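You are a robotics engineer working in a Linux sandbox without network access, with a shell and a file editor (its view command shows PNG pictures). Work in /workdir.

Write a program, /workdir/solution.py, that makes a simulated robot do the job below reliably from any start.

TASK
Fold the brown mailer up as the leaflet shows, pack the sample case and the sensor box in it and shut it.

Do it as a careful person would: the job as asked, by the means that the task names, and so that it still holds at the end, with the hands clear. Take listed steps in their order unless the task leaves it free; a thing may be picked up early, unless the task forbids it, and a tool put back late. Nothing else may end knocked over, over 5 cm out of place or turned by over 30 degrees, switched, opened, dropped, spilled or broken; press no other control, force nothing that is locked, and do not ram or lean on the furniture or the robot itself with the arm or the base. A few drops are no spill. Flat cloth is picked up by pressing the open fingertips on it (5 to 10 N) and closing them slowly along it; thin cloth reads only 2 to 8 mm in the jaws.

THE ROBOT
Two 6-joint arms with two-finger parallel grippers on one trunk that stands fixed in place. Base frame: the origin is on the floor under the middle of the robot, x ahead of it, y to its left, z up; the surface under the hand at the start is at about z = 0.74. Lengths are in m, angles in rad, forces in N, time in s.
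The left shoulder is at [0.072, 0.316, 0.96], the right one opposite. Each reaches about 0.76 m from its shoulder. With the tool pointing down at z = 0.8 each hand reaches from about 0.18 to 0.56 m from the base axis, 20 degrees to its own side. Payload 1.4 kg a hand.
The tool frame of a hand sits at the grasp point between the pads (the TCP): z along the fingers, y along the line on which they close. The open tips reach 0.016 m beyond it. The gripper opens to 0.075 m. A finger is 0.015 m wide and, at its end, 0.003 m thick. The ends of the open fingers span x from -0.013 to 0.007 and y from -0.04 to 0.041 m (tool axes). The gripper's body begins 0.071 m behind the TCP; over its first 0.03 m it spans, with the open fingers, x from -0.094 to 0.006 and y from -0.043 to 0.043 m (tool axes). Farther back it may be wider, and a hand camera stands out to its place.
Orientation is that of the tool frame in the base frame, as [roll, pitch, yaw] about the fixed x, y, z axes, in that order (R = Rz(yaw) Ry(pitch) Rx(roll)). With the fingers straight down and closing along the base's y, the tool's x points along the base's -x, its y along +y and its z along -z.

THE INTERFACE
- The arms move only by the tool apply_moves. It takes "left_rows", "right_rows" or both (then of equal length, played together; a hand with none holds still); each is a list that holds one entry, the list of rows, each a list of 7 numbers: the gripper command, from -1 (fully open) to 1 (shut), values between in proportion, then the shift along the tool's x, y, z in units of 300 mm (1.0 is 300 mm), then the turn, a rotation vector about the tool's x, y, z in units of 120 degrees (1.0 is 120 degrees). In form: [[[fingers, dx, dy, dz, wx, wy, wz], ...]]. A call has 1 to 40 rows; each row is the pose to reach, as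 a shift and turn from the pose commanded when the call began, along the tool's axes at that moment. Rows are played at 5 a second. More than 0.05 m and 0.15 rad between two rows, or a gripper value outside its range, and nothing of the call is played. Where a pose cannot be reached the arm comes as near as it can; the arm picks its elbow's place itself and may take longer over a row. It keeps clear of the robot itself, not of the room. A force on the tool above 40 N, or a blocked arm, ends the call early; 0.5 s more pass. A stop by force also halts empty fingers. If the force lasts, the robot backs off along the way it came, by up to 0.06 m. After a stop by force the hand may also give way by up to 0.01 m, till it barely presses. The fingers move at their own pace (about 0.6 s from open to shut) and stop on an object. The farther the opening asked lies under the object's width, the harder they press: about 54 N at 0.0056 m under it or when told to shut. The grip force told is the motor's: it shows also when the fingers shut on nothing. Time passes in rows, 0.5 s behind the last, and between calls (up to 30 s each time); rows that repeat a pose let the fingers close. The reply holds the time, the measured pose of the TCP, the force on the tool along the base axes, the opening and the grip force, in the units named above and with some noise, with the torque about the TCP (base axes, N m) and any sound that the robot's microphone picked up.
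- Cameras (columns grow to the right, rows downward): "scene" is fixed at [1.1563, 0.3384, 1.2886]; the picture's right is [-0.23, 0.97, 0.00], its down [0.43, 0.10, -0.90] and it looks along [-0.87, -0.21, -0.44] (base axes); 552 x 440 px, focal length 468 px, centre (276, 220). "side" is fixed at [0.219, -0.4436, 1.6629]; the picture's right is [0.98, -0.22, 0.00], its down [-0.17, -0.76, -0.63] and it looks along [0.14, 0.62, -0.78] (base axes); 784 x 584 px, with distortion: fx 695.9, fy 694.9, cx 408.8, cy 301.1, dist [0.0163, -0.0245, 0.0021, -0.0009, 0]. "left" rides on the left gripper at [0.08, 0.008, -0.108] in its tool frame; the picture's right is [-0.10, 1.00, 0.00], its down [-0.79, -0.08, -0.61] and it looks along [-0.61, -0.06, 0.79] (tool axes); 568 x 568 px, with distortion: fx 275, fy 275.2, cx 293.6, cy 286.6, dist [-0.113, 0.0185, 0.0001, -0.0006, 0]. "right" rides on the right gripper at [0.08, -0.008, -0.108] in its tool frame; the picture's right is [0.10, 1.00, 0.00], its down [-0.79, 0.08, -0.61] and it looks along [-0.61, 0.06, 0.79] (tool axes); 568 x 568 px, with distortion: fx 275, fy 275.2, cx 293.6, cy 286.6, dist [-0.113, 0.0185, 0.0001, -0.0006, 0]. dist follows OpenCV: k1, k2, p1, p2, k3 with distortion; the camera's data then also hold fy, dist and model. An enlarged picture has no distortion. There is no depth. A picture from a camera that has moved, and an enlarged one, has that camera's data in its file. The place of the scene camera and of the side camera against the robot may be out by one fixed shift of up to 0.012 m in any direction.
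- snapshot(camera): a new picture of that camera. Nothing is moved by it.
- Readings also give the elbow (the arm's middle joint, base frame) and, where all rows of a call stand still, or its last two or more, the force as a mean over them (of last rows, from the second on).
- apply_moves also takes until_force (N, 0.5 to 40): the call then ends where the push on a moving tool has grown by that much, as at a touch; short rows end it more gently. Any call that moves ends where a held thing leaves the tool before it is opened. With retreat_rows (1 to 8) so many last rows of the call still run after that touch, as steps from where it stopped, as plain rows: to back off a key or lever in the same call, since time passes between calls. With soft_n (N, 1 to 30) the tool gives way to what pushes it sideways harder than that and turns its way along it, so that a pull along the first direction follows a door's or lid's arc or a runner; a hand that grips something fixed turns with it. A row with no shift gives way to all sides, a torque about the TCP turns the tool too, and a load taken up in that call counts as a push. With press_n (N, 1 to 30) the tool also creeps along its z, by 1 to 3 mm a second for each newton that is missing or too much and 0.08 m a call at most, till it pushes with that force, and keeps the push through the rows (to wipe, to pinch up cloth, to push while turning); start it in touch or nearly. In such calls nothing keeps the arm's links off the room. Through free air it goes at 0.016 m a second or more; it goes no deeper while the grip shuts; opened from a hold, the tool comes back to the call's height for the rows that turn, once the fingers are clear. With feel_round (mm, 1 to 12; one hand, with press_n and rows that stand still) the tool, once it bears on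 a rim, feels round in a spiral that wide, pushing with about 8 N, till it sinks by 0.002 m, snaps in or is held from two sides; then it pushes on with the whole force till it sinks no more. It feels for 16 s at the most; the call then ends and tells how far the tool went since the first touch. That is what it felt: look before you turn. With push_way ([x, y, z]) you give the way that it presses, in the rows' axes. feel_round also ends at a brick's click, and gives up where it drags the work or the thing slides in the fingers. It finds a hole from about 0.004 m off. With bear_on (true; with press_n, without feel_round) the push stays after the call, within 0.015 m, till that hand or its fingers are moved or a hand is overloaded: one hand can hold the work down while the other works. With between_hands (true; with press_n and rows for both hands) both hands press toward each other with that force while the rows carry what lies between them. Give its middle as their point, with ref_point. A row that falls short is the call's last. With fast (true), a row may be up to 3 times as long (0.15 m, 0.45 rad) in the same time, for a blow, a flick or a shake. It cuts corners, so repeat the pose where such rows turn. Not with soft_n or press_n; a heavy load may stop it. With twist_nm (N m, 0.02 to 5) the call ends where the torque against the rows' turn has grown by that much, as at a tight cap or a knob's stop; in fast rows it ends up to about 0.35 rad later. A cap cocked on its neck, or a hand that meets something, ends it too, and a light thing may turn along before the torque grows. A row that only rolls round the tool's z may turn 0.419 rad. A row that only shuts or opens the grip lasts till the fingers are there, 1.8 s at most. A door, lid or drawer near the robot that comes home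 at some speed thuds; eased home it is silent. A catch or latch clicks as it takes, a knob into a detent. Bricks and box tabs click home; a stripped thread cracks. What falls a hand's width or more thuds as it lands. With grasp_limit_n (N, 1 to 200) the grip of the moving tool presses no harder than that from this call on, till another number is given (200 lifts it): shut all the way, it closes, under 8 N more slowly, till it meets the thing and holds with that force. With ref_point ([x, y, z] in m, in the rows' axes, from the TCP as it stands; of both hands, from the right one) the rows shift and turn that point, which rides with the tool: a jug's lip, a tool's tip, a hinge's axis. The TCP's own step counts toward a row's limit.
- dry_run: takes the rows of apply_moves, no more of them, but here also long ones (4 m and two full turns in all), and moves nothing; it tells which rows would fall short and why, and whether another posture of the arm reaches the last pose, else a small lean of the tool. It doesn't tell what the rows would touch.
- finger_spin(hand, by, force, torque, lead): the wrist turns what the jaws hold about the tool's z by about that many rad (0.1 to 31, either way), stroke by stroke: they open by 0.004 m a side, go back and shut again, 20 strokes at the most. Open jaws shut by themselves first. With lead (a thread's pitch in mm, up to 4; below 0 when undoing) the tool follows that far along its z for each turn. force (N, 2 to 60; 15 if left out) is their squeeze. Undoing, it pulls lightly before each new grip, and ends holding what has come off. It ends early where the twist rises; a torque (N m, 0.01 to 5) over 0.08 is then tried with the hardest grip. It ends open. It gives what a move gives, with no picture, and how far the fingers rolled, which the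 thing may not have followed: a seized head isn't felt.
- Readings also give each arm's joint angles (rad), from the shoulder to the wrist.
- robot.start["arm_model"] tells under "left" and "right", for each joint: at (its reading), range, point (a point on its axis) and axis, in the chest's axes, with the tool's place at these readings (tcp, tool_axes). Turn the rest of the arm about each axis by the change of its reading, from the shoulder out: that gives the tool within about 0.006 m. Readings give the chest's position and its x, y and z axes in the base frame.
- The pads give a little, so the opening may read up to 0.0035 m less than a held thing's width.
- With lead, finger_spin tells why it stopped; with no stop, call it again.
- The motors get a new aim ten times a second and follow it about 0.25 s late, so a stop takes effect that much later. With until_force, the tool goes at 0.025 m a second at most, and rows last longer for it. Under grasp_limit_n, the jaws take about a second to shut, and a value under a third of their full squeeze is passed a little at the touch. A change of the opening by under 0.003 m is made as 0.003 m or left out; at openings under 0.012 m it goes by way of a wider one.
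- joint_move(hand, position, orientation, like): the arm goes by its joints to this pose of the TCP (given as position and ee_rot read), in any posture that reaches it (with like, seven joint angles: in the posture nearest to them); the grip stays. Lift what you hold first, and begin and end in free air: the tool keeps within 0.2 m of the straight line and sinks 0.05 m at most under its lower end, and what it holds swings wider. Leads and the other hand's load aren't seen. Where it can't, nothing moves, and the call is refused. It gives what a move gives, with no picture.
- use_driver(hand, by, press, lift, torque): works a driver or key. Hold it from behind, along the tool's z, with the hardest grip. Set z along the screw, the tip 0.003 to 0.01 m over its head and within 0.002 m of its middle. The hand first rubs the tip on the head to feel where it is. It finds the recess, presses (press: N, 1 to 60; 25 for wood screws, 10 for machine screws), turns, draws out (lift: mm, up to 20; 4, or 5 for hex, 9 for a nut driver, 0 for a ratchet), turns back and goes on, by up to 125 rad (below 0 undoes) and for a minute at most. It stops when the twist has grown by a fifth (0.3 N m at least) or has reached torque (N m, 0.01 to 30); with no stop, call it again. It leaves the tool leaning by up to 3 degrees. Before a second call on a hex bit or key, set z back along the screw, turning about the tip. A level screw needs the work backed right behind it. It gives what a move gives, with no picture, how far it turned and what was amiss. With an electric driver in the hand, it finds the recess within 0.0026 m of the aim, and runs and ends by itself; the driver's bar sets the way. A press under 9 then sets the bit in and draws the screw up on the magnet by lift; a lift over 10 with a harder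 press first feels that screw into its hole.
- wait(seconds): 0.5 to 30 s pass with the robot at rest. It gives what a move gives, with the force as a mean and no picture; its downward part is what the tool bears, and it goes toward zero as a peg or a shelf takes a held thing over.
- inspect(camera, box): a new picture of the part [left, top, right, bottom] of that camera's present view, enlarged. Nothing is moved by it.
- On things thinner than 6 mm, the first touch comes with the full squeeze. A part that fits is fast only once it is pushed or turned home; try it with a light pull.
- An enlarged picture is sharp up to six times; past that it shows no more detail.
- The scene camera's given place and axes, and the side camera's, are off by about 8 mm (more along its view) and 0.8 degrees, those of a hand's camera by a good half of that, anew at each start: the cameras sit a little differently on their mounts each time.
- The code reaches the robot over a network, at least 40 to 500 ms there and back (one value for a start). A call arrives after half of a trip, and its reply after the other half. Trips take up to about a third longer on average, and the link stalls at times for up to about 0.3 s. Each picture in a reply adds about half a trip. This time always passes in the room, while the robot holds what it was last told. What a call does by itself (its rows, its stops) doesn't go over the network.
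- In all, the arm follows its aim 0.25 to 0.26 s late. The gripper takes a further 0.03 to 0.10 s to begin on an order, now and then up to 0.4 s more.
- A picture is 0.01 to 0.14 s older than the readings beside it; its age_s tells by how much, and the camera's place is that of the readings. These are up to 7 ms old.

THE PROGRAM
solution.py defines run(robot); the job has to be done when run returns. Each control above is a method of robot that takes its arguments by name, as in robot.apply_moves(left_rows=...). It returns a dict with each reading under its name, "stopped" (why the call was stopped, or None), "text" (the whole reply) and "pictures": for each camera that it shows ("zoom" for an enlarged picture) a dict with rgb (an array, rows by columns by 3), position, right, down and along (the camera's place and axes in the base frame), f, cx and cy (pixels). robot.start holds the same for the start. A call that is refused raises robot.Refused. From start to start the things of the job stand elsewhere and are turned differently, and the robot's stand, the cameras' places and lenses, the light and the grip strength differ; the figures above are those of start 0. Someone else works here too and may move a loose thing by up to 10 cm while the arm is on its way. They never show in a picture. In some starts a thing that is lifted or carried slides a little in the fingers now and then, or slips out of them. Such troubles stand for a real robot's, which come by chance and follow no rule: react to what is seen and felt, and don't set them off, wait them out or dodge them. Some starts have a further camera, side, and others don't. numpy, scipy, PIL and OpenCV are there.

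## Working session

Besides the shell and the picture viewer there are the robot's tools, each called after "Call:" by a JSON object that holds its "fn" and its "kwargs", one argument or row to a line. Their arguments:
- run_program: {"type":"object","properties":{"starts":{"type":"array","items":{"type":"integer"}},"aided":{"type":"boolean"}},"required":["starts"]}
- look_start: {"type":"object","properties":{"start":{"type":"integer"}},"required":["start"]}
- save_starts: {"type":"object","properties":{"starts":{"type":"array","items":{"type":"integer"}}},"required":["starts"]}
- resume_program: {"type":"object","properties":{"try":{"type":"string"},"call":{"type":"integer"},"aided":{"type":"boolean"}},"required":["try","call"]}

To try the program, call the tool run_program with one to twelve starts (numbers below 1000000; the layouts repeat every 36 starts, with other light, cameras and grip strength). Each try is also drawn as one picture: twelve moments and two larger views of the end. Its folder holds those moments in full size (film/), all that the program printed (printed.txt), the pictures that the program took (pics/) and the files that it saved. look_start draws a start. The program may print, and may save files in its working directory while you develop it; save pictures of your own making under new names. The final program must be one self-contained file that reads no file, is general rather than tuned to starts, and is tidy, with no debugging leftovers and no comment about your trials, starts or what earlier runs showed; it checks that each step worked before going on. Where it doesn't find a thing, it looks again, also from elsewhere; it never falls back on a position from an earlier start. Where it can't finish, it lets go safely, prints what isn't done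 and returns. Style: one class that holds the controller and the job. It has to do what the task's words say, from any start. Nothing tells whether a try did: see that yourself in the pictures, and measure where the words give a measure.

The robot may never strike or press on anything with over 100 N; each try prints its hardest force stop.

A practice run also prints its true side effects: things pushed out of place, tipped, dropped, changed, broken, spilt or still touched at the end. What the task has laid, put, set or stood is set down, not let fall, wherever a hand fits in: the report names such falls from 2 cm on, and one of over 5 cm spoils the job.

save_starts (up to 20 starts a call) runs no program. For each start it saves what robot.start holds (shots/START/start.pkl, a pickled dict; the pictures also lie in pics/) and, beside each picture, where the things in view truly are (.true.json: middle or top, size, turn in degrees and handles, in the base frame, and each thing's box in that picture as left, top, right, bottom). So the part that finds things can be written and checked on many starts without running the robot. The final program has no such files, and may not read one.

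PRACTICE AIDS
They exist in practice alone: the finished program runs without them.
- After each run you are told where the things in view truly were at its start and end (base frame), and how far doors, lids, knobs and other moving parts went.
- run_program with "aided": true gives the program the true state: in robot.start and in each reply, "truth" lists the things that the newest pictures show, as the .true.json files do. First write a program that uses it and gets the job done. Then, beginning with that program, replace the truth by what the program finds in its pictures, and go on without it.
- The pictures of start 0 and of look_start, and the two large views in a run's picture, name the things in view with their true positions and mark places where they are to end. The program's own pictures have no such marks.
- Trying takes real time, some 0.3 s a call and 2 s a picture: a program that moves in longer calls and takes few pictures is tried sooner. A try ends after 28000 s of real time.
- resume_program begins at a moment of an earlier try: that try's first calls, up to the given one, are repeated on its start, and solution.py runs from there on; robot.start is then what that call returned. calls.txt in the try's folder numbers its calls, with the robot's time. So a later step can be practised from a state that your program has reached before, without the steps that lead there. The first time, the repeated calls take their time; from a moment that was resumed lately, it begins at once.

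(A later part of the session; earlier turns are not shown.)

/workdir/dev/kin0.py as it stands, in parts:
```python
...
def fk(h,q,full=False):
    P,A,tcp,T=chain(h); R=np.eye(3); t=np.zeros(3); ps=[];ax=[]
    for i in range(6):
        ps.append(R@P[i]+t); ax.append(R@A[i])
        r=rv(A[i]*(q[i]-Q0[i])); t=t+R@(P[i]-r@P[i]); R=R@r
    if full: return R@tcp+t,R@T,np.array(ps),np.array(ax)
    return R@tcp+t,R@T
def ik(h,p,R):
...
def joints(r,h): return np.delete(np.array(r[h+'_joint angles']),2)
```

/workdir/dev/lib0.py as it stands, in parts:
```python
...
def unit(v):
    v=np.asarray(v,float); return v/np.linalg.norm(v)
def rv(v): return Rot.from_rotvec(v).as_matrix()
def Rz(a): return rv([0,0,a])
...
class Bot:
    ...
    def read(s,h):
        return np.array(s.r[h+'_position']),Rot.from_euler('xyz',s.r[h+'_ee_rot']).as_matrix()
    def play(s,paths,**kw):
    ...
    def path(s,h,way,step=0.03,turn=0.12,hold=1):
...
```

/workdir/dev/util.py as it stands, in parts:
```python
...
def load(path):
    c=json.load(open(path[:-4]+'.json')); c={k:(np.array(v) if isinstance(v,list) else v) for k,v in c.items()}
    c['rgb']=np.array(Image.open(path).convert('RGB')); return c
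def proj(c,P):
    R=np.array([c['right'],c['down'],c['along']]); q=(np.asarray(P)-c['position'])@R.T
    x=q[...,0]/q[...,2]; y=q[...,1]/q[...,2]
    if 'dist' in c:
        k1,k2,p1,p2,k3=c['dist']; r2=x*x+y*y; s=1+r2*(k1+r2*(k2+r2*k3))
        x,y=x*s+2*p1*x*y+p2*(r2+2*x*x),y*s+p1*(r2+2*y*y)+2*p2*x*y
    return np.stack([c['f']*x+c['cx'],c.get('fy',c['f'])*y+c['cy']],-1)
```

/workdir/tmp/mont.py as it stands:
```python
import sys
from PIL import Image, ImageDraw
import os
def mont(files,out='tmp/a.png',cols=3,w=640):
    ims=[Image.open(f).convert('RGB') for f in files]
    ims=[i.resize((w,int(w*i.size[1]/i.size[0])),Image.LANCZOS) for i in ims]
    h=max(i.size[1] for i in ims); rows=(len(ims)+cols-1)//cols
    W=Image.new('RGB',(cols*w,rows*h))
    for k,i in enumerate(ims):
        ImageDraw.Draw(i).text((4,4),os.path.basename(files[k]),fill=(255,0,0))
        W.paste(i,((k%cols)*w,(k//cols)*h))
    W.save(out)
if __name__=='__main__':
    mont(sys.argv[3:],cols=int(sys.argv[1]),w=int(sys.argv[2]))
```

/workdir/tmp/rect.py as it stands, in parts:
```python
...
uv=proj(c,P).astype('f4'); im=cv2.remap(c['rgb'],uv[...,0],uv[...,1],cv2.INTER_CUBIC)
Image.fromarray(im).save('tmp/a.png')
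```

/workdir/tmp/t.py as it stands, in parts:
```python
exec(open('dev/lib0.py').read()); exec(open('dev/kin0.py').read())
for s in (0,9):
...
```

Call:
{"fn": "run_program", "kwargs": {
  "starts": [9,30,14],
  "aided": true
}}

```text
start 9: the program ran to its end; ended at 117 s after 71 calls; force stops 0; side effects: none; picture: runs/005_start9/film.png
truly, at the start (base frame, m): brown mailer middle [0.429, 0.132, 0.741], turned -94.0 degrees; sample case middle [0.54, 0.487, 0.749], turned -173.0 degrees; brown mailer inside top [0.433, 0.132, 0.743], turned -94.0 degrees; sensor box middle [0.63, -0.147, 0.75], turned -137.0 degrees; brown mailer left inner wall middle [0.444, 0.344, 0.741], turned to 0.0 degrees (shut 90.0, open 0.0); brown mailer left front ear middle [0.341, 0.274, 0.741], turned to -0.0 degrees (shut 90.0, open 0.0); brown mailer left wall top middle [0.441, 0.309, 0.741], turned to 0.0 degrees (shut 90.0, open 0.0); brown mailer right inner wall middle [0.414, -0.079, 0.741], turned to 0.0 degrees (shut 90.0, open 0.0); brown mailer left outer wall middle [0.439, 0.273, 0.741], turned to 0.0 degrees (shut 90.0, open 0.0); brown mailer right wall top middle [0.417, -0.044, 0.741], turned to 0.0 degrees (shut 90.0, open 0.0)
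truly, at the end (base frame, m): brown mailer middle [0.429, 0.132, 0.741], turned -94.0 degrees; sample case middle [0.54, 0.487, 0.749], turned -173.0 degrees; brown mailer inside top [0.433, 0.132, 0.743], turned -94.0 degrees; sensor box middle [0.63, -0.147, 0.75], turned -137.0 degrees; brown mailer right inner wall middle [0.414, -0.079, 0.741], turned to 0.0 degrees (shut 90.0, open 0.0); brown mailer right wall top middle [0.417, -0.044, 0.741], turned to 0.0 degrees (shut 90.0, open 0.0); brown mailer right outer wall middle [0.419, -0.008, 0.741], turned to 0.0 degrees (shut 90.0, open 0.0); brown mailer right front ear middle [0.322, 0.005, 0.741], turned to -0.0 degrees (shut 90.0, open 0.0); brown mailer right back ear middle [0.517, -0.009, 0.741], turned to 0.0 degrees (shut 90.0, open 0.0); brown mailer right lid wing middle [0.618, -0.003, 0.741], turned to 0.0 degrees (shut 90.0, open 0.0); brown mailer front wall middle [0.331, 0.139, 0.741], turned to 0.0 degrees (shut 90.0, open 0.0); brown mailer left front ear middle [0.341, 0.274, 0.741], turned to -0.0 degrees (shut 90.0, open 0.0); brown mailer back wall middle [0.528, 0.125, 0.741], turned to -0.0 degrees (shut 90.0, open 0.0); brown mailer left inner wall middle [0.444, 0.344, 0.741], turned to 0.0 degrees (shut 90.0, open 0.0); brown mailer left wall top middle [0.441, 0.309, 0.741], turned to 0.0 degrees (shut 90.0, open 0.0); brown mailer left outer wall middle [0.439, 0.273, 0.741], turned to 0.0 degrees (shut 90.0, open 0.0)
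truly, parts that move: brown mailer left inner wall turns from 90 (shut) to 0 (open) degrees: 0 at the start, 0 to 0 on the way, 0 at the end; brown mailer left front ear turns from 90 (shut) to 0 (open) degrees: -0 at the start, -0 to -0 on the way, -0 at the end; brown mailer left wall top turns from 90 (shut) to 0 (open) degrees: 0 at the start, 0 to 0 on the way, 0 at the end; brown mailer right inner wall turns from 90 (shut) to 0 (open) degrees: 0 at the start, 0 to 0 on the way, 0 at the end; brown mailer left outer wall turns from 90 (shut) to 0 (open) degrees: 0 at the start, 0 to 0 on the way, 0 at the end; brown mailer right wall top turns from 90 (shut) to 0 (open) degrees: 0 at the start, 0 to 0 on the way, 0 at the end; brown mailer right outer wall turns from 90 (shut) to 0 (open) degrees: 0 at the start, 0 to 0 on the way, 0 at the end; brown mailer right front ear turns from 90 (shut) to 0 (open) degrees: -0 at the start, -0 to -0 on the way, -0 at the end
53 -1.05 -0.9  -0.64]
 right t 80.8 p [ 0.4431 -0.0642  0.8125] err [-1.6  3.8  4. ] rot [ 1.1 -0.   0.6] F [-8.8, -6.9, 1.1] gap 0.0 q [0.735, 0.998, 0.0, 1.094, 1.131, 1.854, -0.993] dt 1.6
[ 0.29 -1.18  0.93 -0.59 -0.73 -0.34]
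 right t 85.0 p [0.4007 0.0401 0.811 ] err [ -3.8  -4.4 -11.7] rot [-1.8  0.9  0.7] F [4.9, 3.6, -1.8] gap 0.0 q [0.656, 0.949, 0.0, 1.138, 0.895, 1.342, 0.583] dt 3.4
[ 0.14  1.43 -0.37  0.89  0.82 -0.74]
 right t 88.3 p [0.3734 0.0481 0.894 ] err [  1.6   2.  -11.8] rot [-0.1  1.3 -0.9] F [4.6, 4.0, -0.4] gap 0.0 q [0.813, 0.782, 0.0, 1.065, 1.084, 1.405, -0.375] dt 2.4
[-0.29  2.01 -0.86 -0.3  -0.64  0.88]
 right t 91.8 p [ 0.5329 -0.2164  0.8832] err [-1.2  2.3 -0.8] rot [ 0.7  0.7 -0.6] F [2.6, 1.0, 1.2] gap 0.0 q [0.257, 0.63, 0.0, 1.401, 0.805, 1.557, -1.194] dt 2.4
[ 0.15  0.36 -0.76  0.87 -0.61  0.81]
 right t 94.8 p [ 0.3425 -0.0375  0.8375] err [0.  1.9 3.6] rot [ 1.  -0.4  0.4] F [-4.0, -5.5, -0.1] gap 0.0 q [0.846, 0.578, 0.0, 1.653, 0.833, 1.604, -0.824] dt 2.4
[-0.   -0.97  0.58 -0.49 -0.38 -0.32]
 right t 96.7 p [0.3445 0.0228 0.8775] err [0.7 1.3 5.5] rot [ 1.4 -0.1  0.6] F [-6.5, -10.7, -1.6] gap 0.0 q [0.93, 0.892, 0.0, 0.967, 1.349, 1.607, -0.726] dt 1.3
[-0.19 -1.33  0.91 -0.74 -0.66 -0.75]
 right t 101.4 p [0.4622 0.006  0.8234] err [ -3.9  -2.2 -14. ] rot [-1.7  1.2  0.8] F [10.5, 4.1, -1.4] gap 0.0 q [0.422, 0.983, 0.0, 1.161, 0.761, 1.0, 0.714] dt 3.9
[ 0.21  1.99 -1.14  1.49  0.97 -0.97]
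 right t 105.5 p [ 0.5347 -0.1351  0.8805] err [ -4.6   4.  -11.7] rot [-0.   2.  -0.3] F [12.0, 4.8, 1.7] gap 0.0 q [0.339, 0.923, 0.0, 0.864, 1.164, 1.375, -0.911] dt 3.2
[ 0.47  1.75 -0.77  0.83 -0.47  0.86]
 right t 108.0 p [ 0.4425 -0.1537  0.9078] err [ 4.5  1.5 -7.7] rot [ 0.4  0.4 -1.4] F [8.3, 2.8, 0.7] gap 0.0 q [0.422, 0.709, 0.0, 1.145, 1.407, 1.45, -1.429] dt 1.9
[-0.38  1.66 -1.03 -0.53 -0.69  0.97]
 right t 110.4 p [ 0.3645 -0.0189  0.9096] err [ 1.6 -2.3 -6.3] rot [-1.6  0.4  0.3] F [7.4, 6.1, 1.5] gap 0.0 q [0.775, 0.525, 0.0, 1.419, 1.11, 1.389, -1.354] dt 1.8
[-0.04  1.47 -0.88  0.88  0.79 -0.48]
 right t 114.7 p [ 0.3401 -0.1466  0.8104] err [ 3.5 -0.3  7.8] rot [-0.4 -1.1  1.1] F [-0.5, 0.4, 3.2] gap 0.0 q [0.37, 0.756, 0.0, 1.578, 1.068, 1.299, -0.077] dt 3.2
[ 0.25 -0.85 -0.97  1.2   0.98 -0.68]
 right t 116.7 p [ 0.389  -0.1832  0.8134] err [-2.4 -0.5 -4.5] rot [-1.3  1.4 -0.5] F [6.7, 2.5, -1.0] gap 0.0 q [0.262, 0.634, 0.0, 1.682, 0.866, 1.29, -0.449] dt 1.6
[ 0.37  1.37 -0.89  1.03  0.88  0.82]

start 30: the program ran to its end; ended at 97 s after 58 calls; force stops 0; side effects: none; picture: runs/005_start30/film.png
truly, at the start (base frame, m): brown mailer middle [0.4, 0.117, 0.741], turned -84.0 degrees; sample case middle [0.614, 0.409, 0.749], turned 15.0 degrees; brown mailer inside top [0.404, 0.117, 0.743], turned -84.0 degrees; sensor box middle [0.606, -0.156, 0.75], turned -111.0 degrees; brown mailer left inner wall middle [0.377, 0.328, 0.741], turned to 0.0 degrees (shut 90.0, open 0.0); brown mailer left wall top middle [0.381, 0.293, 0.741], turned to 0.0 degrees (shut 90.0, open 0.0); brown mailer left front ear middle [0.288, 0.24, 0.741], turned to -0.0 degrees (shut 90.0, open 0.0); brown mailer left outer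 wall middle [0.385, 0.257, 0.741], turned to 0.0 degrees (shut 90.0, open 0.0); brown mailer right inner wall middle [0.423, -0.094, 0.741], turned to 0.0 degrees (shut 90.0, open 0.0); brown mailer right wall top middle [0.419, -0.059, 0.741], turned to 0.0 degrees (shut 90.0, open 0.0); brown mailer left back ear middle [0.483, 0.262, 0.741], turned to 0.0 degrees (shut 90.0, open 0.0); brown mailer right front ear middle [0.318, -0.028, 0.741], turned to -0.0 degrees (shut 90.0, open 0.0)
truly, at the end (base frame, m): brown mailer middle [0.4, 0.117, 0.741], turned -84.0 degrees; sample case middle [0.614, 0.409, 0.749], turned 15.0 degrees; brown mailer inside top [0.404, 0.117, 0.743], turned -84.0 degrees; sensor box middle [0.606, -0.156, 0.75], turned -111.0 degrees; brown mailer front wall middle [0.302, 0.106, 0.741], turned to 0.0 degrees (shut 90.0, open 0.0); brown mailer right outer wall middle [0.415, -0.023, 0.741], turned to 0.0 degrees (shut 90.0, open 0.0); brown mailer right front ear middle [0.318, -0.028, 0.741], turned to -0.0 degrees (shut 90.0, open 0.0); brown mailer right wall top middle [0.419, -0.059, 0.741], turned to 0.0 degrees (shut 90.0, open 0.0); brown mailer back wall middle [0.499, 0.128, 0.741], turned to -0.0 degrees (shut 90.0, open 0.0); brown mailer right back ear middle [0.512, -0.007, 0.741], turned to 0.0 degrees (shut 90.0, open 0.0); brown mailer right inner wall middle [0.423, -0.094, 0.741], turned to 0.0 degrees (shut 90.0, open 0.0); brown mailer left front ear middle [0.288, 0.24, 0.741], turned to -0.0 degrees (shut 90.0, open 0.0); brown mailer left outer wall middle [0.385, 0.257, 0.741], turned to 0.0 degrees (shut 90.0, open 0.0); brown mailer left back ear middle [0.483, 0.262, 0.741], turned to 0.0 degrees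 (shut 90.0, open 0.0); brown mailer left wall top middle [0.381, 0.293, 0.741], turned to 0.0 degrees (shut 90.0, open 0.0); brown mailer lid middle [0.595, 0.138, 0.741], turned to -0.0 degrees (shut 90.0, open 0.0)
truly, parts that move: brown mailer left inner wall turns from 90 (shut) to 0 (open) degrees: 0 at the start, 0 to 0 on the way, 0 at the end; brown mailer left wall top turns from 90 (shut) to 0 (open) degrees: 0 at the start, 0 to 0 on the way, 0 at the end; brown mailer left front ear turns from 90 (shut) to 0 (open) degrees: -0 at the start, -0 to -0 on the way, -0 at the end; brown mailer left outer wall turns from 90 (shut) to 0 (open) degrees: 0 at the start, 0 to 0 on the way, 0 at the end; brown mailer right inner wall turns from 90 (shut) to 0 (open) degrees: 0 at the start, 0 to 0 on the way, 0 at the end; brown mailer right wall top turns from 90 (shut) to 0 (open) degrees: 0 at the start, 0 to 0 on the way, 0 at the end; brown mailer left back ear turns from 90 (shut) to 0 (open) degrees: 0 at the start, 0 to 0 on the way, 0 at the end; brown mailer right front ear turns from 90 (shut) to 0 (open) degrees: -0 at the start, -0 to -0 on the way, -0 at the end
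.28 -1.52  0.82 -0.44 -1.02 -0.44]
 right t 61.3 p [0.4018 0.0357 0.8105] err [ -2.7  -1.3 -12.2] rot [-1.8  0.9  1.1] F [8.6, 6.6, -2.0] gap 0.0 q [0.648, 0.946, 0.0, 1.15, 0.89, 1.339, 0.567] dt 2.9
[ 0.38  2.39 -1.78  1.39  0.78 -0.94]
 right t 64.5 p [0.3759 0.042  0.8974] err [ 4.1  3.4 -8.4] rot [ 0.2  0.7 -0.9] F [8.4, 6.6, 1.1] gap 0.0 q [0.801, 0.754, 0.0, 1.101, 1.066, 1.405, -0.389] dt 2.4
[-0.34  1.93 -1.38 -0.37 -0.5   0.71]
 right t 68.0 p [ 0.5325 -0.2227  0.8843] err [-1.6  3.5  0.3] rot [ 0.5  0.7 -0.4] F [4.3, 1.4, 0.6] gap 0.0 q [0.243, 0.621, 0.0, 1.414, 0.803, 1.555, -1.21] dt 2.6
[ 0.29  0.26 -0.69  1.01 -0.43  0.79]
 right t 71.1 p [ 0.345  -0.0437  0.8404] err [2.5 3.2 6.5] rot [ 1.6 -0.8  0.5] F [-2.0, -3.0, 1.6] gap 0.0 q [0.831, 0.552, 0.0, 1.681, 0.817, 1.6, -0.841] dt 2.4
[-0.14 -1.34  0.35 -0.67 -0.56 -0.58]
 right t 73.0 p [0.3445 0.0133 0.8763] err [ 0.7 -0.7  4.3] rot [ 1.4 -0.1  0.3] F [-6.2, -9.5, -0.9] gap 0.0 q [0.918, 0.852, 0.0, 1.044, 1.312, 1.606, -0.735] dt 1.5
[-0.33 -1.69  1.79 -1.25 -0.76 -0.73]
 right t 77.6 p [ 0.4633 -0.0009  0.8237] err [ -2.8  -1.6 -13.7] rot [-1.7  1.   0.7] F [10.7, 3.4, -1.0] gap 0.0 q [0.41, 0.972, 0.0, 1.178, 0.757, 0.998, 0.7] dt 3.6
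[ 0.32  1.97 -1.28  1.25  1.07 -0.85]
 right t 81.7 p [ 0.5348 -0.1419  0.8789] err [ -4.5   4.7 -13.3] rot [ 0.   2.1 -0.2] F [13.3, 4.6, 0.5] gap 0.0 q [0.325, 0.913, 0.0, 0.89, 1.152, 1.372, -0.927] dt 3.0
[ 0.49  1.96 -0.69  0.61 -0.46  0.77]
 right t 84.1 p [ 0.4417 -0.1606  0.9072] err [ 3.7  2.1 -8.3] rot [ 0.4  0.4 -1. ] F [9.7, 3.4, 0.6] gap 0.0 q [0.408, 0.695, 0.0, 1.171, 1.398, 1.454, -1.449] dt 1.8
[-0.26  1.65 -0.85 -0.63 -0.57  0.74]
 right t 86.6 p [ 0.3655 -0.0245  0.9068] err [ 2.6 -0.4 -9.1] rot [-1.3  0.4  0.3] F [7.8, 6.9, 0.4] gap 0.0 q [0.761, 0.511, 0.0, 1.452, 1.091, 1.386, -1.367] dt 1.9
[-0.08  1.83 -0.71  0.21  0.7  -0.45]
 right t 90.8 p [ 0.3399 -0.1536  0.8105] err [3.3 0.2 7.9] rot [-0.2 -1.6  1.2] F [-0.6, 0.2, 2.9] gap 0.0 q [0.354, 0.738, 0.0, 1.604, 1.054, 1.302, -0.094] dt 3.2
[ 0.34 -1.47 -0.27  0.49  0.88 -0.63]
 right t 92.9 p [ 0.3889 -0.1907  0.8127] err [-2.5 -0.5 -5.2] rot [-1.5  1.2 -0.2] F [7.5, 2.6, -1.2] gap 0.0 q [0.244, 0.628, 0.0, 1.695, 0.862, 1.293, -0.469] dt 1.5
[ 0.4   1.29 -0.6   0.66  1.04  0.79]
 right t 96.7 p [0.3551 0.0734 0.828 ] err [-1.7  0.6  5.2] rot [ 1.6  0.5 -0.7] F [-3.9, -11.8, 0.8] gap 0.0 q [1.148, 1.07, 0.0, 0.988, 1.101, 2.138, -0.794] dt 2.7
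[-0.1  -1.6   1.1  -0.56 -1.17  0.6 ]

start 14: the program ran to its end; ended at 103 s after 58 calls; force stops 0; side effects: none; picture: runs/005_start14/film.png
truly, at the start (base frame, m): brown mailer middle [0.366, 0.078, 0.741], turned -94.0 degrees; sample case middle [0.484, 0.337, 0.749], turned -36.0 degrees; brown mailer inside top [0.37, 0.078, 0.743], turned -94.0 degrees; sensor box middle [0.458, -0.275, 0.75], turned -55.0 degrees; brown mailer right wall top middle [0.352, -0.098, 0.741], turned to 0.0 degrees (shut 90.0, open 0.0); brown mailer right outer wall middle [0.355, -0.062, 0.741], turned to 0.0 degrees (shut 90.0, open 0.0); brown mailer right inner wall middle [0.349, -0.133, 0.741], turned to 0.0 degrees (shut 90.0, open 0.0); brown mailer right front ear middle [0.258, -0.049, 0.741], turned to -0.0 degrees (shut 90.0, open 0.0); brown mailer right back ear middle [0.453, -0.063, 0.741], turned to 0.0 degrees (shut 90.0, open 0.0); brown mailer front wall middle [0.267, 0.086, 0.741], turned to 0.0 degrees (shut 90.0, open 0.0); brown mailer back wall middle [0.465, 0.071, 0.741], turned to -0.0 degrees (shut 90.0, open 0.0); brown mailer right lid wing middle [0.554, -0.058, 0.741], turned to 0.0 degrees (shut 90.0, open 0.0); brown mailer left inner wall middle [0.382, 0.29, 0.741], turned to 0.0 degrees (shut 90.0, open 0.0); brown mailer lid middle [0.562, 0.063, 0.741], turned to -0.0 degrees (shut 90.0, open 0.0); brown mailer left front ear middle [0.278, 0.22, 0.741], turned to -0.0 degrees (shut 90.0, open 0.0); brown mailer left wall top middle [0.379, 0.255, 0.741], turned to 0.0 degrees (shut 90.0, open 0.0)
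truly, at the end (base frame, m): brown mailer middle [0.366, 0.078, 0.741], turned -94.0 degrees; sample case middle [0.484, 0.337, 0.749], turned -36.0 degrees; brown mailer inside top [0.37, 0.078, 0.743], turned -94.0 degrees; sensor box middle [0.5, -0.335, 0.75], turned -54.0 degrees; brown mailer right inner wall middle [0.349, -0.133, 0.741], turned to 0.0 degrees (shut 90.0, open 0.0); brown mailer right wall top middle [0.352, -0.098, 0.741], turned to 0.0 degrees (shut 90.0, open 0.0); brown mailer right front ear middle [0.258, -0.049, 0.741], turned to -0.0 degrees (shut 90.0, open 0.0); brown mailer right outer wall middle [0.355, -0.062, 0.741], turned to 0.0 degrees (shut 90.0, open 0.0); brown mailer right back ear middle [0.453, -0.063, 0.741], turned to 0.0 degrees (shut 90.0, open 0.0); brown mailer front wall middle [0.267, 0.086, 0.741], turned to 0.0 degrees (shut 90.0, open 0.0); brown mailer right lid wing middle [0.554, -0.058, 0.741], turned to 0.0 degrees (shut 90.0, open 0.0); brown mailer left inner wall middle [0.382, 0.29, 0.741], turned to 0.0 degrees (shut 90.0, open 0.0); brown mailer back wall middle [0.465, 0.071, 0.741], turned to -0.0 degrees (shut 90.0, open 0.0); brown mailer left front ear middle [0.278, 0.22, 0.741], turned to -0.0 degrees (shut 90.0, open 0.0); brown mailer left wall top middle [0.379, 0.255, 0.741], turned to 0.0 degrees (shut 90.0, open 0.0); brown mailer left outer wall middle [0.376, 0.219, 0.741], turned to 0.0 degrees (shut 90.0, open 0.0)
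truly, parts that move: brown mailer right wall top turns from 90 (shut) to 0 (open) degrees: 0 at the start, 0 to 0 on the way, 0 at the end; brown mailer right outer wall turns from 90 (shut) to 0 (open) degrees: 0 at the start, 0 to 0 on the way, 0 at the end; brown mailer right inner wall turns from 90 (shut) to 0 (open) degrees: 0 at the start, 0 to 0 on the way, 0 at the end; brown mailer right front ear turns from 90 (shut) to 0 (open) degrees: -0 at the start, -0 to -0 on the way, -0 at the end; brown mailer right back ear turns from 90 (shut) to 0 (open) degrees: 0 at the start, 0 to 0 on the way, 0 at the end; brown mailer front wall turns from 90 (shut) to 0 (open) degrees: 0 at the start, 0 to 0 on the way, 0 at the end; brown mailer back wall turns from 90 (shut) to 0 (open) degrees: -0 at the start, -0 to -0 on the way, -0 at the end; brown mailer right lid wing turns from 90 (shut) to 0 (open) degrees: 0 at the start, 0 to 0 on the way, 0 at the end
 0.33  2.17 -1.41  1.28  0.73 -0.91]
 right t 65.6 p [0.3749 0.0218 0.8987] err [ 3.1  2.7 -7.1] rot [ 0.5  0.6 -0.8] F [6.9, 5.8, 1.3] gap 0.0 q [0.771, 0.679, 0.0, 1.222, 1.023, 1.396, -0.421] dt 2.6
[-0.34  1.27 -0.49 -0.7  -0.64  0.58]
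 right t 69.1 p [ 0.5288 -0.2451  0.8848] err [-5.3  0.6  0.8] rot [ 0.7  0.7 -0.4] F [0.3, 0.6, -0.6] gap 0.0 q [0.194, 0.588, 0.0, 1.464, 0.785, 1.538, -1.255] dt 2.5
[-0.03 -0.69  0.67  0.52 -0.64  0.58]
 right t 72.2 p [ 0.3444 -0.0608  0.8379] err [1.9 5.6 4. ] rot [ 1.5 -0.7  0.7] F [1.5, 1.5, 1.7] gap 0.0 q [0.803, 0.513, 0.0, 1.754, 0.782, 1.597, -0.874] dt 2.4
[ 0.22 -0.77  0.02 -0.89 -0.61 -0.5 ]
 right t 75.9 p [ 0.3336 -0.0295  0.8667] err [ 0.7 -0.3  5.2] rot [ 0.4 -0.8  1.3] F [-9.2, -8.2, -1.1] gap 0.0 q [0.768, 0.874, 0.0, 1.073, 1.398, 1.663, 0.469] dt 2.8
[ 0.19 -1.14  0.52 -0.4   0.46 -1.01]
 right t 79.6 p [ 0.3453 -0.0087  0.8633] err [ 1.5 -3.2 -8.7] rot [-1.6  0.4 -1. ] F [7.0, 7.4, 0.3] gap 0.0 q [0.894, 0.834, 0.0, 1.14, 1.279, 1.632, -0.735] dt 3.1
[-0.22  1.76 -0.71  0.45  0.6   0.76]
 right t 82.7 p [ 0.5387 -0.1683  0.8987] err [-0.6 -2.2  6.5] rot [-0.4 -0.8 -0.8] F [-12.9, -2.7, -2.4] gap 0.0 q [0.278, 0.826, 0.0, 0.974, 1.117, 1.384, -0.967] dt 2.3
[-0.02 -1.26  0.98 -0.43  0.7   0.65]
 right t 85.2 p [ 0.4413 -0.1817  0.9079] err [ 3.3  0.5 -7.6] rot [ 0.4  0.6 -1.2] F [9.1, 3.2, 0.6] gap 0.0 q [0.363, 0.661, 0.0, 1.225, 1.386, 1.456, -1.492] dt 2.0
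[-0.4   1.57 -0.82 -0.38 -0.75  0.71]
 right t 87.7 p [ 0.3641 -0.0431  0.9097] err [ 1.2  0.5 -6.2] rot [-1.3  0.4  0.4] F [7.1, 5.1, 0.8] gap 0.0 q [0.73, 0.457, 0.0, 1.52, 1.082, 1.382, -1.4] dt 1.7
[ 0.24  1.6  -0.99  0.58  0.7  -0.22]
 right t 92.0 p [ 0.3411 -0.1742  0.8096] err [ 4.5 -0.9  7. ] rot [-0.1 -1.3  1.1] F [0.6, 1.2, 2.9] gap 0.0 q [0.304, 0.728, 0.0, 1.63, 1.054, 1.314, -0.145] dt 2.9
[ 0.18 -1.08 -0.62  0.64  0.81 -0.86]
 right t 94.1 p [ 0.3881 -0.2112  0.8115] err [-3.3 -1.5 -6.4] rot [-1.1  1.4 -0.5] F [5.9, 1.9, -1.2] gap 0.0 q [0.19, 0.618, 0.0, 1.717, 0.864, 1.29, -0.52] dt 1.7
[ 0.12  1.29 -0.31  0.32  0.79  0.81]
 right t 98.0 p [0.3529 0.0541 0.8257] err [-3.9  0.8  2.9] rot [ 1.7  0.4 -0.5] F [-4.6, -10.4, 0.8] gap 0.0 q [1.136, 0.977, 0.0, 1.178, 0.995, 2.14, -0.812] dt 2.9
[ 0.16 -1.65  1.71 -0.99 -1.08  0.71]
 right t 102.3 p [ 0.2772 -0.1966  0.8657] err [ 0.2 -2.  -1.6] rot [-1.1  0.8  0.9] F [6.0, 3.3, -1.5] gap 0.0 q [0.431, 0.25, 0.0, 2.039, 0.96, 1.566, 0.059] dt 3.5
[ 0.24  1.18 -0.68  0.85  0.76 -0.68]
```

```bash
cd /workdir; ls runs; ls runs/005*/pics | grep zoom; python3 tmp/mont.py 4 490 runs/005*/pics/*zoom.png
```

```text
003_start0
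004_start9
005_start14
005_start30
005_start9
003_zoom.json
003_zoom.png
004_zoom.json
004_zoom.png
006_zoom.json
006_zoom.png
007_zoom.json
007_zoom.png
010_zoom.json
010_zoom.png
011_zoom.json
011_zoom.png
013_zoom.json
013_zoom.png
014_zoom.json
014_zoom.png
```

```bash
cd /workdir; cat > tmp/g.py <<'E'
import sys,pickle; sys.path.insert(0,'dev'); from util import *
exec(open('dev/lib0.py').read()); exec(open('dev/kin0.py').read())
st,log=pickle.load(open('runs/005_start9/log.pkl','rb'))
ims=[]
for e in log[:8:2]:
    c=e[4]; p,R=fk('left',joints(e[3],'left'))
    print(R.T@unit(p-c['position']))
    i=len(ims)
    u=np.arange(-0.13,0.12,0.0003); v=np.arange(-0.2,0.04,0.0003); U,V=np.meshgrid(u,v)
    P=p+U[...,None]*R[:,0 if i<2 else 1]+V[...,None]*R[:,2]
    uv=proj(c,P).astype('f4'); im=cv2.remap(c['rgb'],uv[...,0],uv[...,1],cv2.INTER_CUBIC)
    im=(255*(im/255.)**0.55).astype('u1')
    for k in range(-12,12,2):
        x=int((k/100+0.13)/0.0003); cv2.line(im,(x,0),(x,800),(0,120,255),1); cv2.putText(im,str(k*10),(x+2,12),0,0.4,(255,0,0))
    for k in range(-20,4,2):
        y=int((k/100+0.2)/0.0003); cv2.line(im,(0,y),(840,y),(0,120,255),1); cv2.putText(im,str(k*10),(2,y-2),0,0.4,(255,0,0))
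    ims.append(im)
Image.fromarray(np.vstack([np.hstack(ims[:2]),np.hstack(ims[2:])])).save('tmp/a.png')
E
python3 tmp/g.py
```

```text
[0.0072 0.999  0.0446]
[0.0102 0.9992 0.0383]
[0.9987 0.0226 0.045 ]
[0.9989 0.0197 0.0416]
```

View /workdir/tmp/a.png

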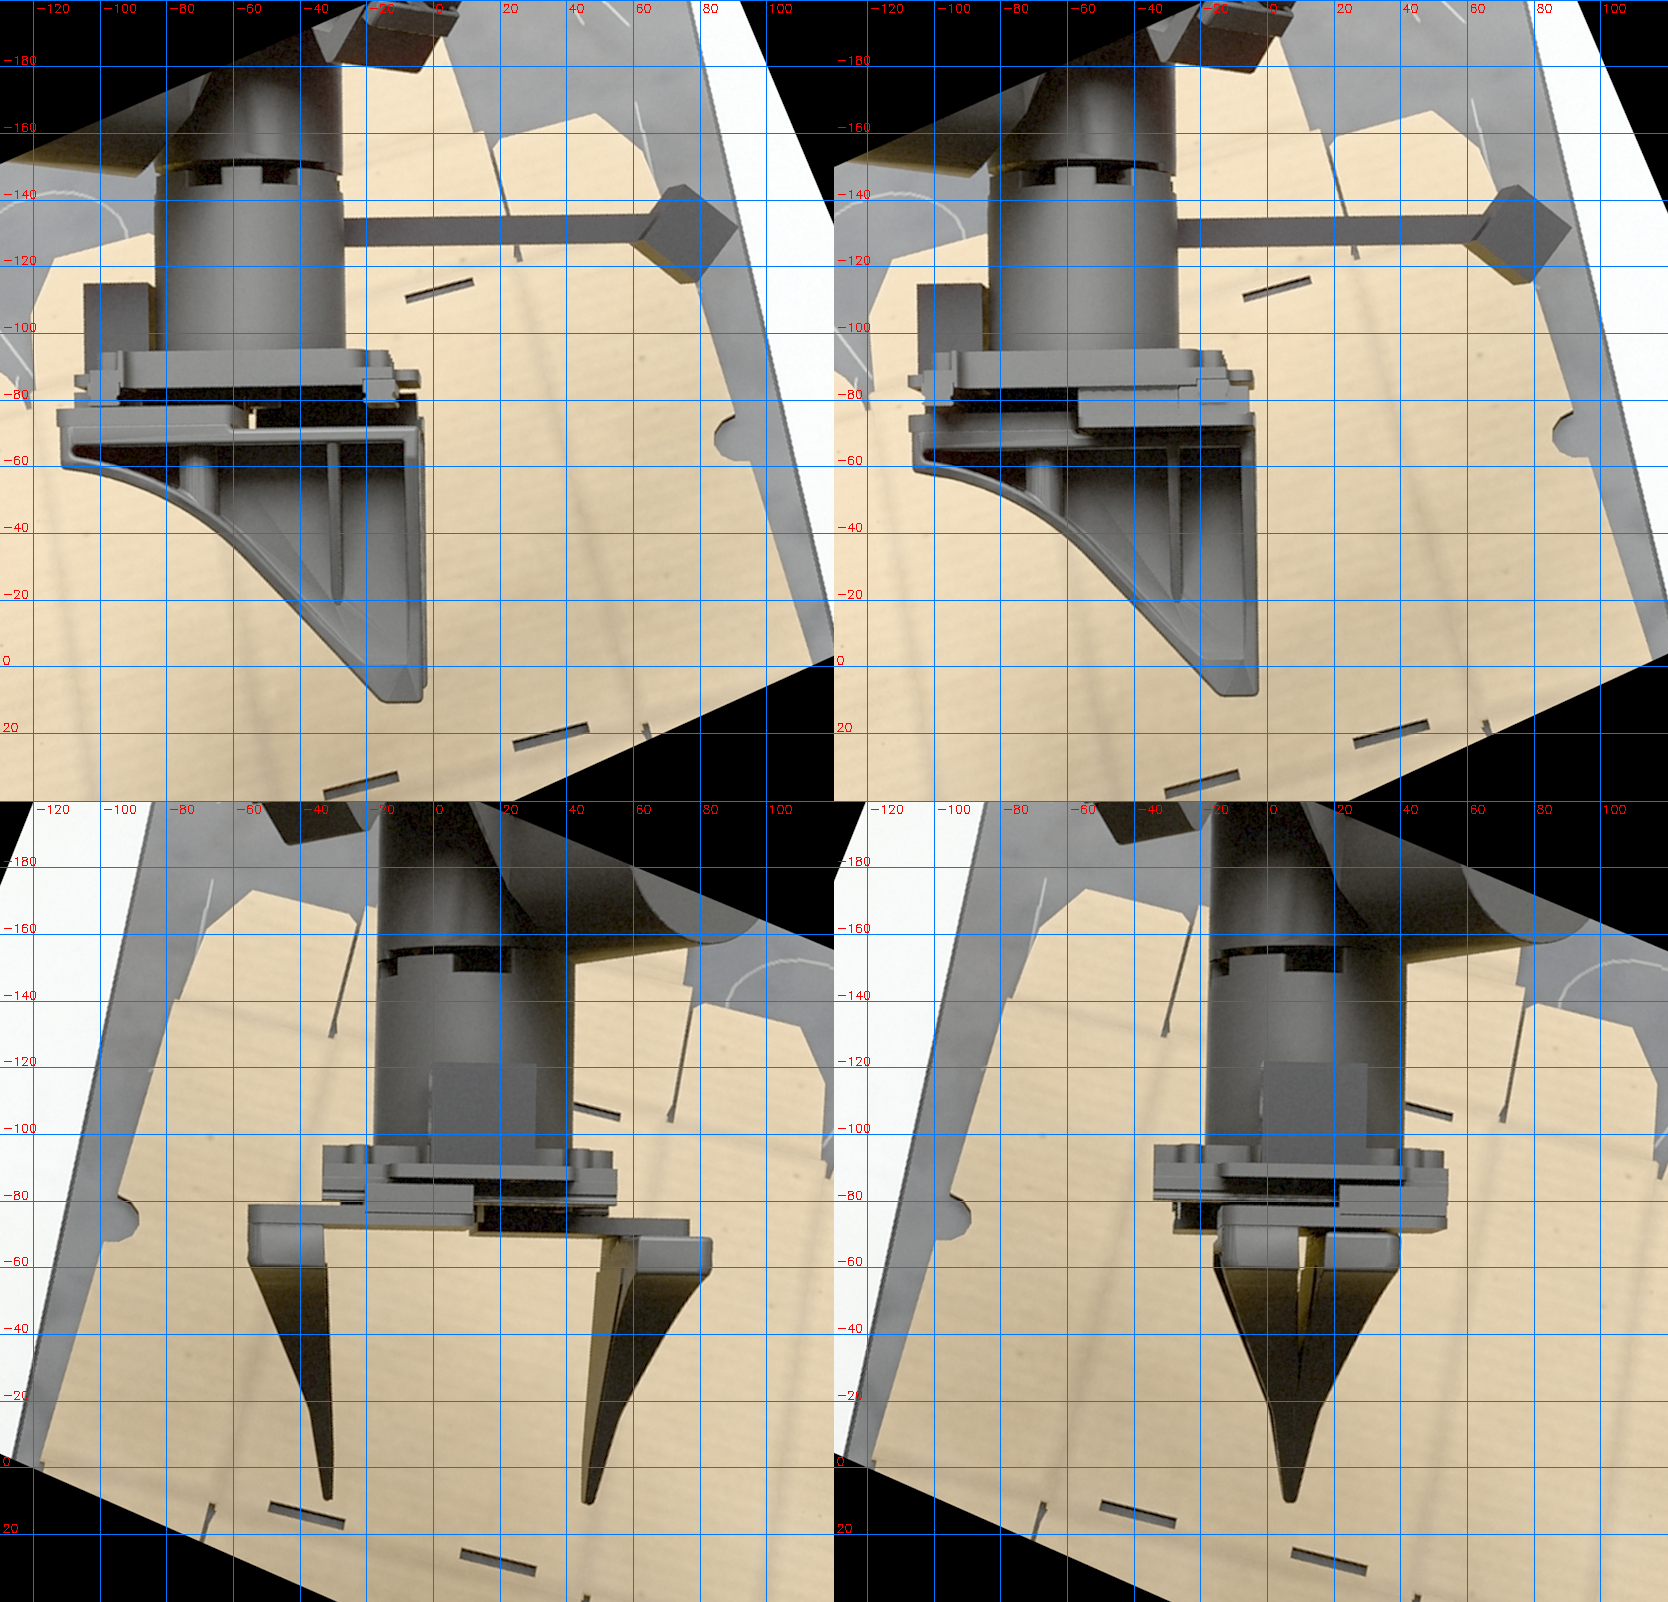

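```bash
cd /workdir; cat > dev/flat0.py <<'E'
# flat outline, right half, mm
HALF=[(0,-119.5),(5,-121),(8.7,-124.8),(10,-130),(105,-130),(105,-127.5),(141.5,-126),(167,-112),(167,-73.5),(163,-69.5),None,
      (167,-67.3),(173.2,-67.3),None,(175,-63.3),(242,-60.3),(242,-48),None,(242,-21),(242,21),None,(242,48),(242,60.3),(175,63.3),None,
      (163,69.5),(167,73.5),(167,112),(141.5,126),(107,127.5),None,(108,135),(117,139.5),(135,160),(152.5,188),(152.5,234.5),(99,253),None,(92.3,264),(92.3,299),(90.5,308),(86,314.5),(80,318),(72,319.5),(0,319.5)]
def outline(step=4.):
    P=[];T=[]
    for s in(1,-1):
        for a,b in zip(HALF[:-1],HALF[1:]):
            if a is None or b is None: continue
            a=np.array(a)*[s,1.];b=np.array(b)*[s,1.];L=np.linalg.norm(b-a); n=max(1,int(L/step)); t=(b-a)/L
            for k in range(n): P.append(a+(b-a)*(k+.5)/n); T.append([t[1]*s,-t[0]*s])
    P=np.array(P)/1000;T=np.array(T)
    return np.c_[P,np.full(len(P),0.003)],np.c_[T,np.zeros(len(P))]
def cproj(c,Rc,pc,P):
    q=(P-pc)@Rc; z=np.maximum(q[...,2],1e-3); x=q[...,0]/z; y=q[...,1]/z
    if 'dist' in c:
        k1,k2,p1,p2,k3=c['dist']; r2=np.minimum(x*x+y*y,4); s=1+r2*(k1+r2*(k2+r2*k3))
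        x,y=x*s+2*p1*x*y+p2*(r2+2*x*x),y*s+p1*(r2+2*y*y)+2*p2*x*y
    return np.stack([c['f']*x+c['cx'],c.get('fy',c['f'])*y+c['cy']],-1)
def pnp(c,Rc,pc,mask):
    P,N=outline(); g=cv2.GaussianBlur(c['rgb'][...,0].astype('f4')*1.0-c['rgb'][...,2]*0.5,(0,0),0.7)
    for rad in (30,20,12,8,5,3,3,3):
        uv=cproj(c,Rc,pc,P); t=cproj(c,Rc,pc,P+1e-4*np.cross([0,0,1],N))-uv; t/=np.linalg.norm(t,axis=1)[:,None]+1e-12
        n=np.c_[t[:,1],-t[:,0]]; n*=np.sign(((cproj(c,Rc,pc,P+1e-4*N)-uv)*n).sum(1))[:,None]
        s=np.arange(-rad-1,rad+1.1,0.5); X=(uv[:,None]+n[:,None]*s[None,:,None]).astype('f4')
        v=cv2.remap(g,X[...,0],X[...,1],cv2.INTER_LINEAR); m=cv2.remap(mask,X[...,0],X[...,1],cv2.INTER_NEAREST)
        d=(v[:,:-4]-v[:,4:])*(m[:,:-4]>0)*(m[:,4:]>0); k=np.clip(d.argmax(1),1,d.shape[1]-2); i=np.arange(len(k))
        a,b,cc=d[i,k-1],d[i,k],d[i,k+1]; off=s[k+2]+0.25*np.clip((a-cc)/(a-2*b+cc-1e-9),-1,1)
        ok=(b>15)&(a>0)&(cc>0)&(m[:,len(s)//2]>0)&((P-pc)@Rc[:,2]>0.02)
        tgt=(uv*n).sum(1)+off
        for it in range(4):
            f=lambda x:(cproj(c,rv(x[:3])@Rc,pc+x[3:],P[ok])*n[ok]).sum(1)-tgt[ok]
            r=f(np.zeros(6)); J=np.array([(f(np.eye(6)[j]*1e-5)-r)/1e-5 for j in range(6)]).T
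            w=1/(1+(r/(rad/5))**2); H=J.T@(J*w[:,None])+np.diag([100]*3+[1e3]*3); x=-np.linalg.solve(H,J.T@(w*r)); Rc=rv(x[:3])@Rc; pc=pc+x[3:]
    return Rc,pc,ok,r,np.sqrt(np.diag(np.linalg.inv(H)))
E
cat > tmp/c.py <<'E'
import sys,pickle; sys.path.insert(0,'dev'); from util import *
for f in('lib0','kin0','flat0'): exec(open(f'dev/{f}.py').read())
out={}; ims=[]
for s in(9,30,14):
    st,log=pickle.load(open(f'runs/005_start{s}/log.pkl','rb'))
    T={t['name']:t for t in st['truth']}; c0=np.array(T['brown mailer']['centre']); c0[2]=0.74
    d=np.array(T['brown mailer right inner wall']['handles'][0])-np.array(T['brown mailer left inner wall']['handles'][0]); Rb=Rz(np.arctan2(d[1],d[0]))
    mask=np.ones((568,568),'u1'); cv2.fillPoly(mask,[np.array([(280,238),(330,310),(385,390),(460,410),(460,568),(130,568),(130,400),(185,370),(240,300)])],0)
    for e in log:
        if e[0]!='c': continue
        c=e[4]; Rc=np.array([c['right'],c['down'],c['along']]).T; Rc=Rot.from_matrix(Rc).as_matrix()
        m=mask if e[1]=='left' else np.roll(mask,15,1)
        R1,p1,ok,r,sd=pnp(c,Rb.T@Rc,Rb.T@(c['position']-c0),m)
        R2=Rb@R1;p2=Rb@p1+c0; pt,Rt=fk(e[1],joints(e[3],e[1])); dR=R2@Rc.T
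        if s==9: print(s,e[1],ok.sum(),'%.2f'%np.median(abs(r)),'cam',((p2-c['position'])*1e3).round(1),'tcp',((p2+dR@(pt-c['position'])-pt)*1e3).round(1),np.degrees(Rot.from_matrix(dR).as_rotvec()).round(1),np.degrees(Rot.from_matrix(Rt.T@dR@Rt).as_rotvec()).round(1),(sd[3:].max()*1e3).round(1))
        out.setdefault((s,e[1]),[]).append(dict(q=joints(e[3],e[1]),qc=ik(e[1],*e[2]),R=R2,p=p2,Rc=Rc,pc=c['position'],res=np.median(abs(r)),n=ok.sum()))
        if s==9:
            im=c['rgb'].copy()
            for u in cproj(c,R1,p1,outline()[0])[ok]: cv2.circle(im,(int(u[0]),int(u[1])),1,(255,0,0),-1)
            ims.append(im)
pickle.dump(out,open('tmp/cal.pkl','wb'))
Image.fromarray(np.vstack([np.hstack(ims[i:i+3]) for i in(0,20)])).save('tmp/a.png')
E
python3 tmp/c.py
```

```text
9 left 208 0.12 cam [ 2.8 -2.8 -5.6] tcp [ 7.  -2.8 -4.4] [-0.7 -0.2  2.1] [ 0.2 -1.6 -1.6] 0.4
9 left 240 0.19 cam [ 4.3  2.1 -7.8] tcp [ 5.5  1.1 -7. ] [-1.2  0.   1.7] [ 1.1 -0.7 -1.6] 0.5
9 left 101 0.11 cam [ 4.3  8.9 -5.1] tcp [ 0.8  7.6 -5.3] [-0.3  0.6  2.2] [ 0.2  1.3 -1.8] 1.3
9 left 159 0.13 cam [ 5.7  4.6 -0.6] tcp [ 2.1  4.9 -2.4] [-0.7  1.1  1.6] [-0.2  1.4 -1.5] 1.0
9 left 296 0.34 cam [ 7.3  6.6 -3.5] tcp [ 4.5  8.2 -5.1] [-0.3  1.1  1.8] [-0.1  1.1 -1.8] 0.6
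9 left 270 0.19 cam [ 6.  -1.6 -4.7] tcp [ 7.6 -1.5 -3.6] [-0.9  0.5  1.3] [ 0.7 -0.7 -1.2] 0.6
9 left 231 0.14 cam [-2.7  1.7 -8.6] tcp [ 0.6 -1.  -7.6] [-1.2 -0.7  1.9] [-0.1 -1.3 -1.9] 0.6
9 left 171 0.20 cam [ 6.  -1.8 -4. ] tcp [ 7.5 -1.9 -2.9] [-0.8  0.5  1.2] [ 0.7 -0.7 -1.2] 0.7
9 left 202 0.20 cam [-2.2 -0.7 -6.8] tcp [ 1.9 -3.6 -5.3] [-1.2 -0.5  2. ] [-0.9 -1.4 -1.8] 0.4
9 left 250 0.25 cam [ 6.2  3.1 -2.2] tcp [ 5.7  4.9 -4.4] [-0.4  1.1  1.1] [ 0.2  1.2 -1.1] 0.8
9 left 194 0.18 cam [ 3.3  7.4 -1.3] tcp [ 1.9  7.9 -4.4] [-0.6  1.4  0.5] [-0.1  1.4 -0.7] 1.3
9 left 181 0.19 cam [-2.  -1.2 -5.7] tcp [ 0.8 -3.3 -4.3] [-0.9 -0.2  1.6] [-0.5 -1.  -1.4] 0.3
9 left 198 0.25 cam [ 1.  -1.2 -5.6] tcp [ 2.7 -2.3 -4.2] [-1.1  0.   1.3] [ 0.5 -0.9 -1.4] 0.3
9 left 203 0.20 cam [ 4.8  0.7 -6.5] tcp [ 4.3  0.9 -6.7] [-0.1  0.7  0.8] [ 0.8 -0.  -0.7] 0.8
9 right 245 0.10 cam [-9.3 -1.9 -8.2] tcp [-3.  -1.7 -6.4] [ 1.4  1.5 -5.2] [-0.6  0.2  5.5] 0.7
9 right 249 0.19 cam [-7.9 -7.6 -8.1] tcp [-2.  -5.4 -7.9] [ 0.2  0.1 -5.2] [-0.5  0.5  5.1] 0.5
9 right 208 0.16 cam [-7.9 -3.6 -6.8] tcp [-1.4 -2.6 -6.5] [ 0.4 -1.1 -5. ] [-0.3  0.3  5.1] 0.3
9 right 244 0.28 cam [ 4.4  3.9 -2.5] tcp [ 4.  -4.9 -6.3] [-1.3  2.1 -4.9] [1.1 0.8 5.3] 0.3
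9 right 297 0.21 cam [-5.4 -1.  -5.2] tcp [ 1.7 -4.6 -7.3] [-0.7  1.7 -5.4] [0.1 0.9 5.6] 0.3
9 right 141 0.08 cam [-10.1   2.   -9.2] tcp [-4.1  2.  -6.9] [ 1.9  1.2 -5.1] [-0.8 -0.3  5.5] 1.1
9 right 190 0.16 cam [-6.5 -4.3 -6.1] tcp [ 0.2 -4.3 -6.3] [-0.2  0.5 -5.3] [-0.3  0.6  5.3] 0.5
9 right 200 0.23 cam [-6.3 -4.9 -6.9] tcp [ 1.  -4.8 -7.6] [-0.5 -0.3 -5.4] [-0.1  0.5  5.4] 0.7
9 right 200 0.19 cam [6.5 4.1 0.5] tcp [ 3.5 -3.1 -5.4] [-1.1  3.9 -4.2] [1.  0.6 5.7] 0.3
9 right 280 0.10 cam [-10.1   3.4  -5.6] tcp [-3.8  1.6 -5.6] [ 0.6  2.1 -5.2] [-0.7  0.2  5.5] 0.4
9 right 233 0.17 cam [-11.2  -4.2  -3.7] tcp [-3.8 -1.1 -4.3] [-0.7  0.5 -5.8] [-0.1 -0.3  5.8] 0.7
9 right 243 0.17 cam [-7.6 -9.2 -7. ] tcp [-2.3 -5.8 -7. ] [-1.   1.5 -5.2] [-0.8  0.2  5.5] 0.6
9 right 177 0.10 cam [ 2.6  8.7 -2.1] tcp [ 5.   2.2 -4.5] [-1.8  1.1 -4.8] [-0.   0.3  5.3] 1.0
9 right 181 0.09 cam [-1.8  8.8 -1.4] tcp [ 2.1  3.6 -4.1] [-0.6  2.1 -5.2] [-0.4  0.6  5.6] 1.1
```

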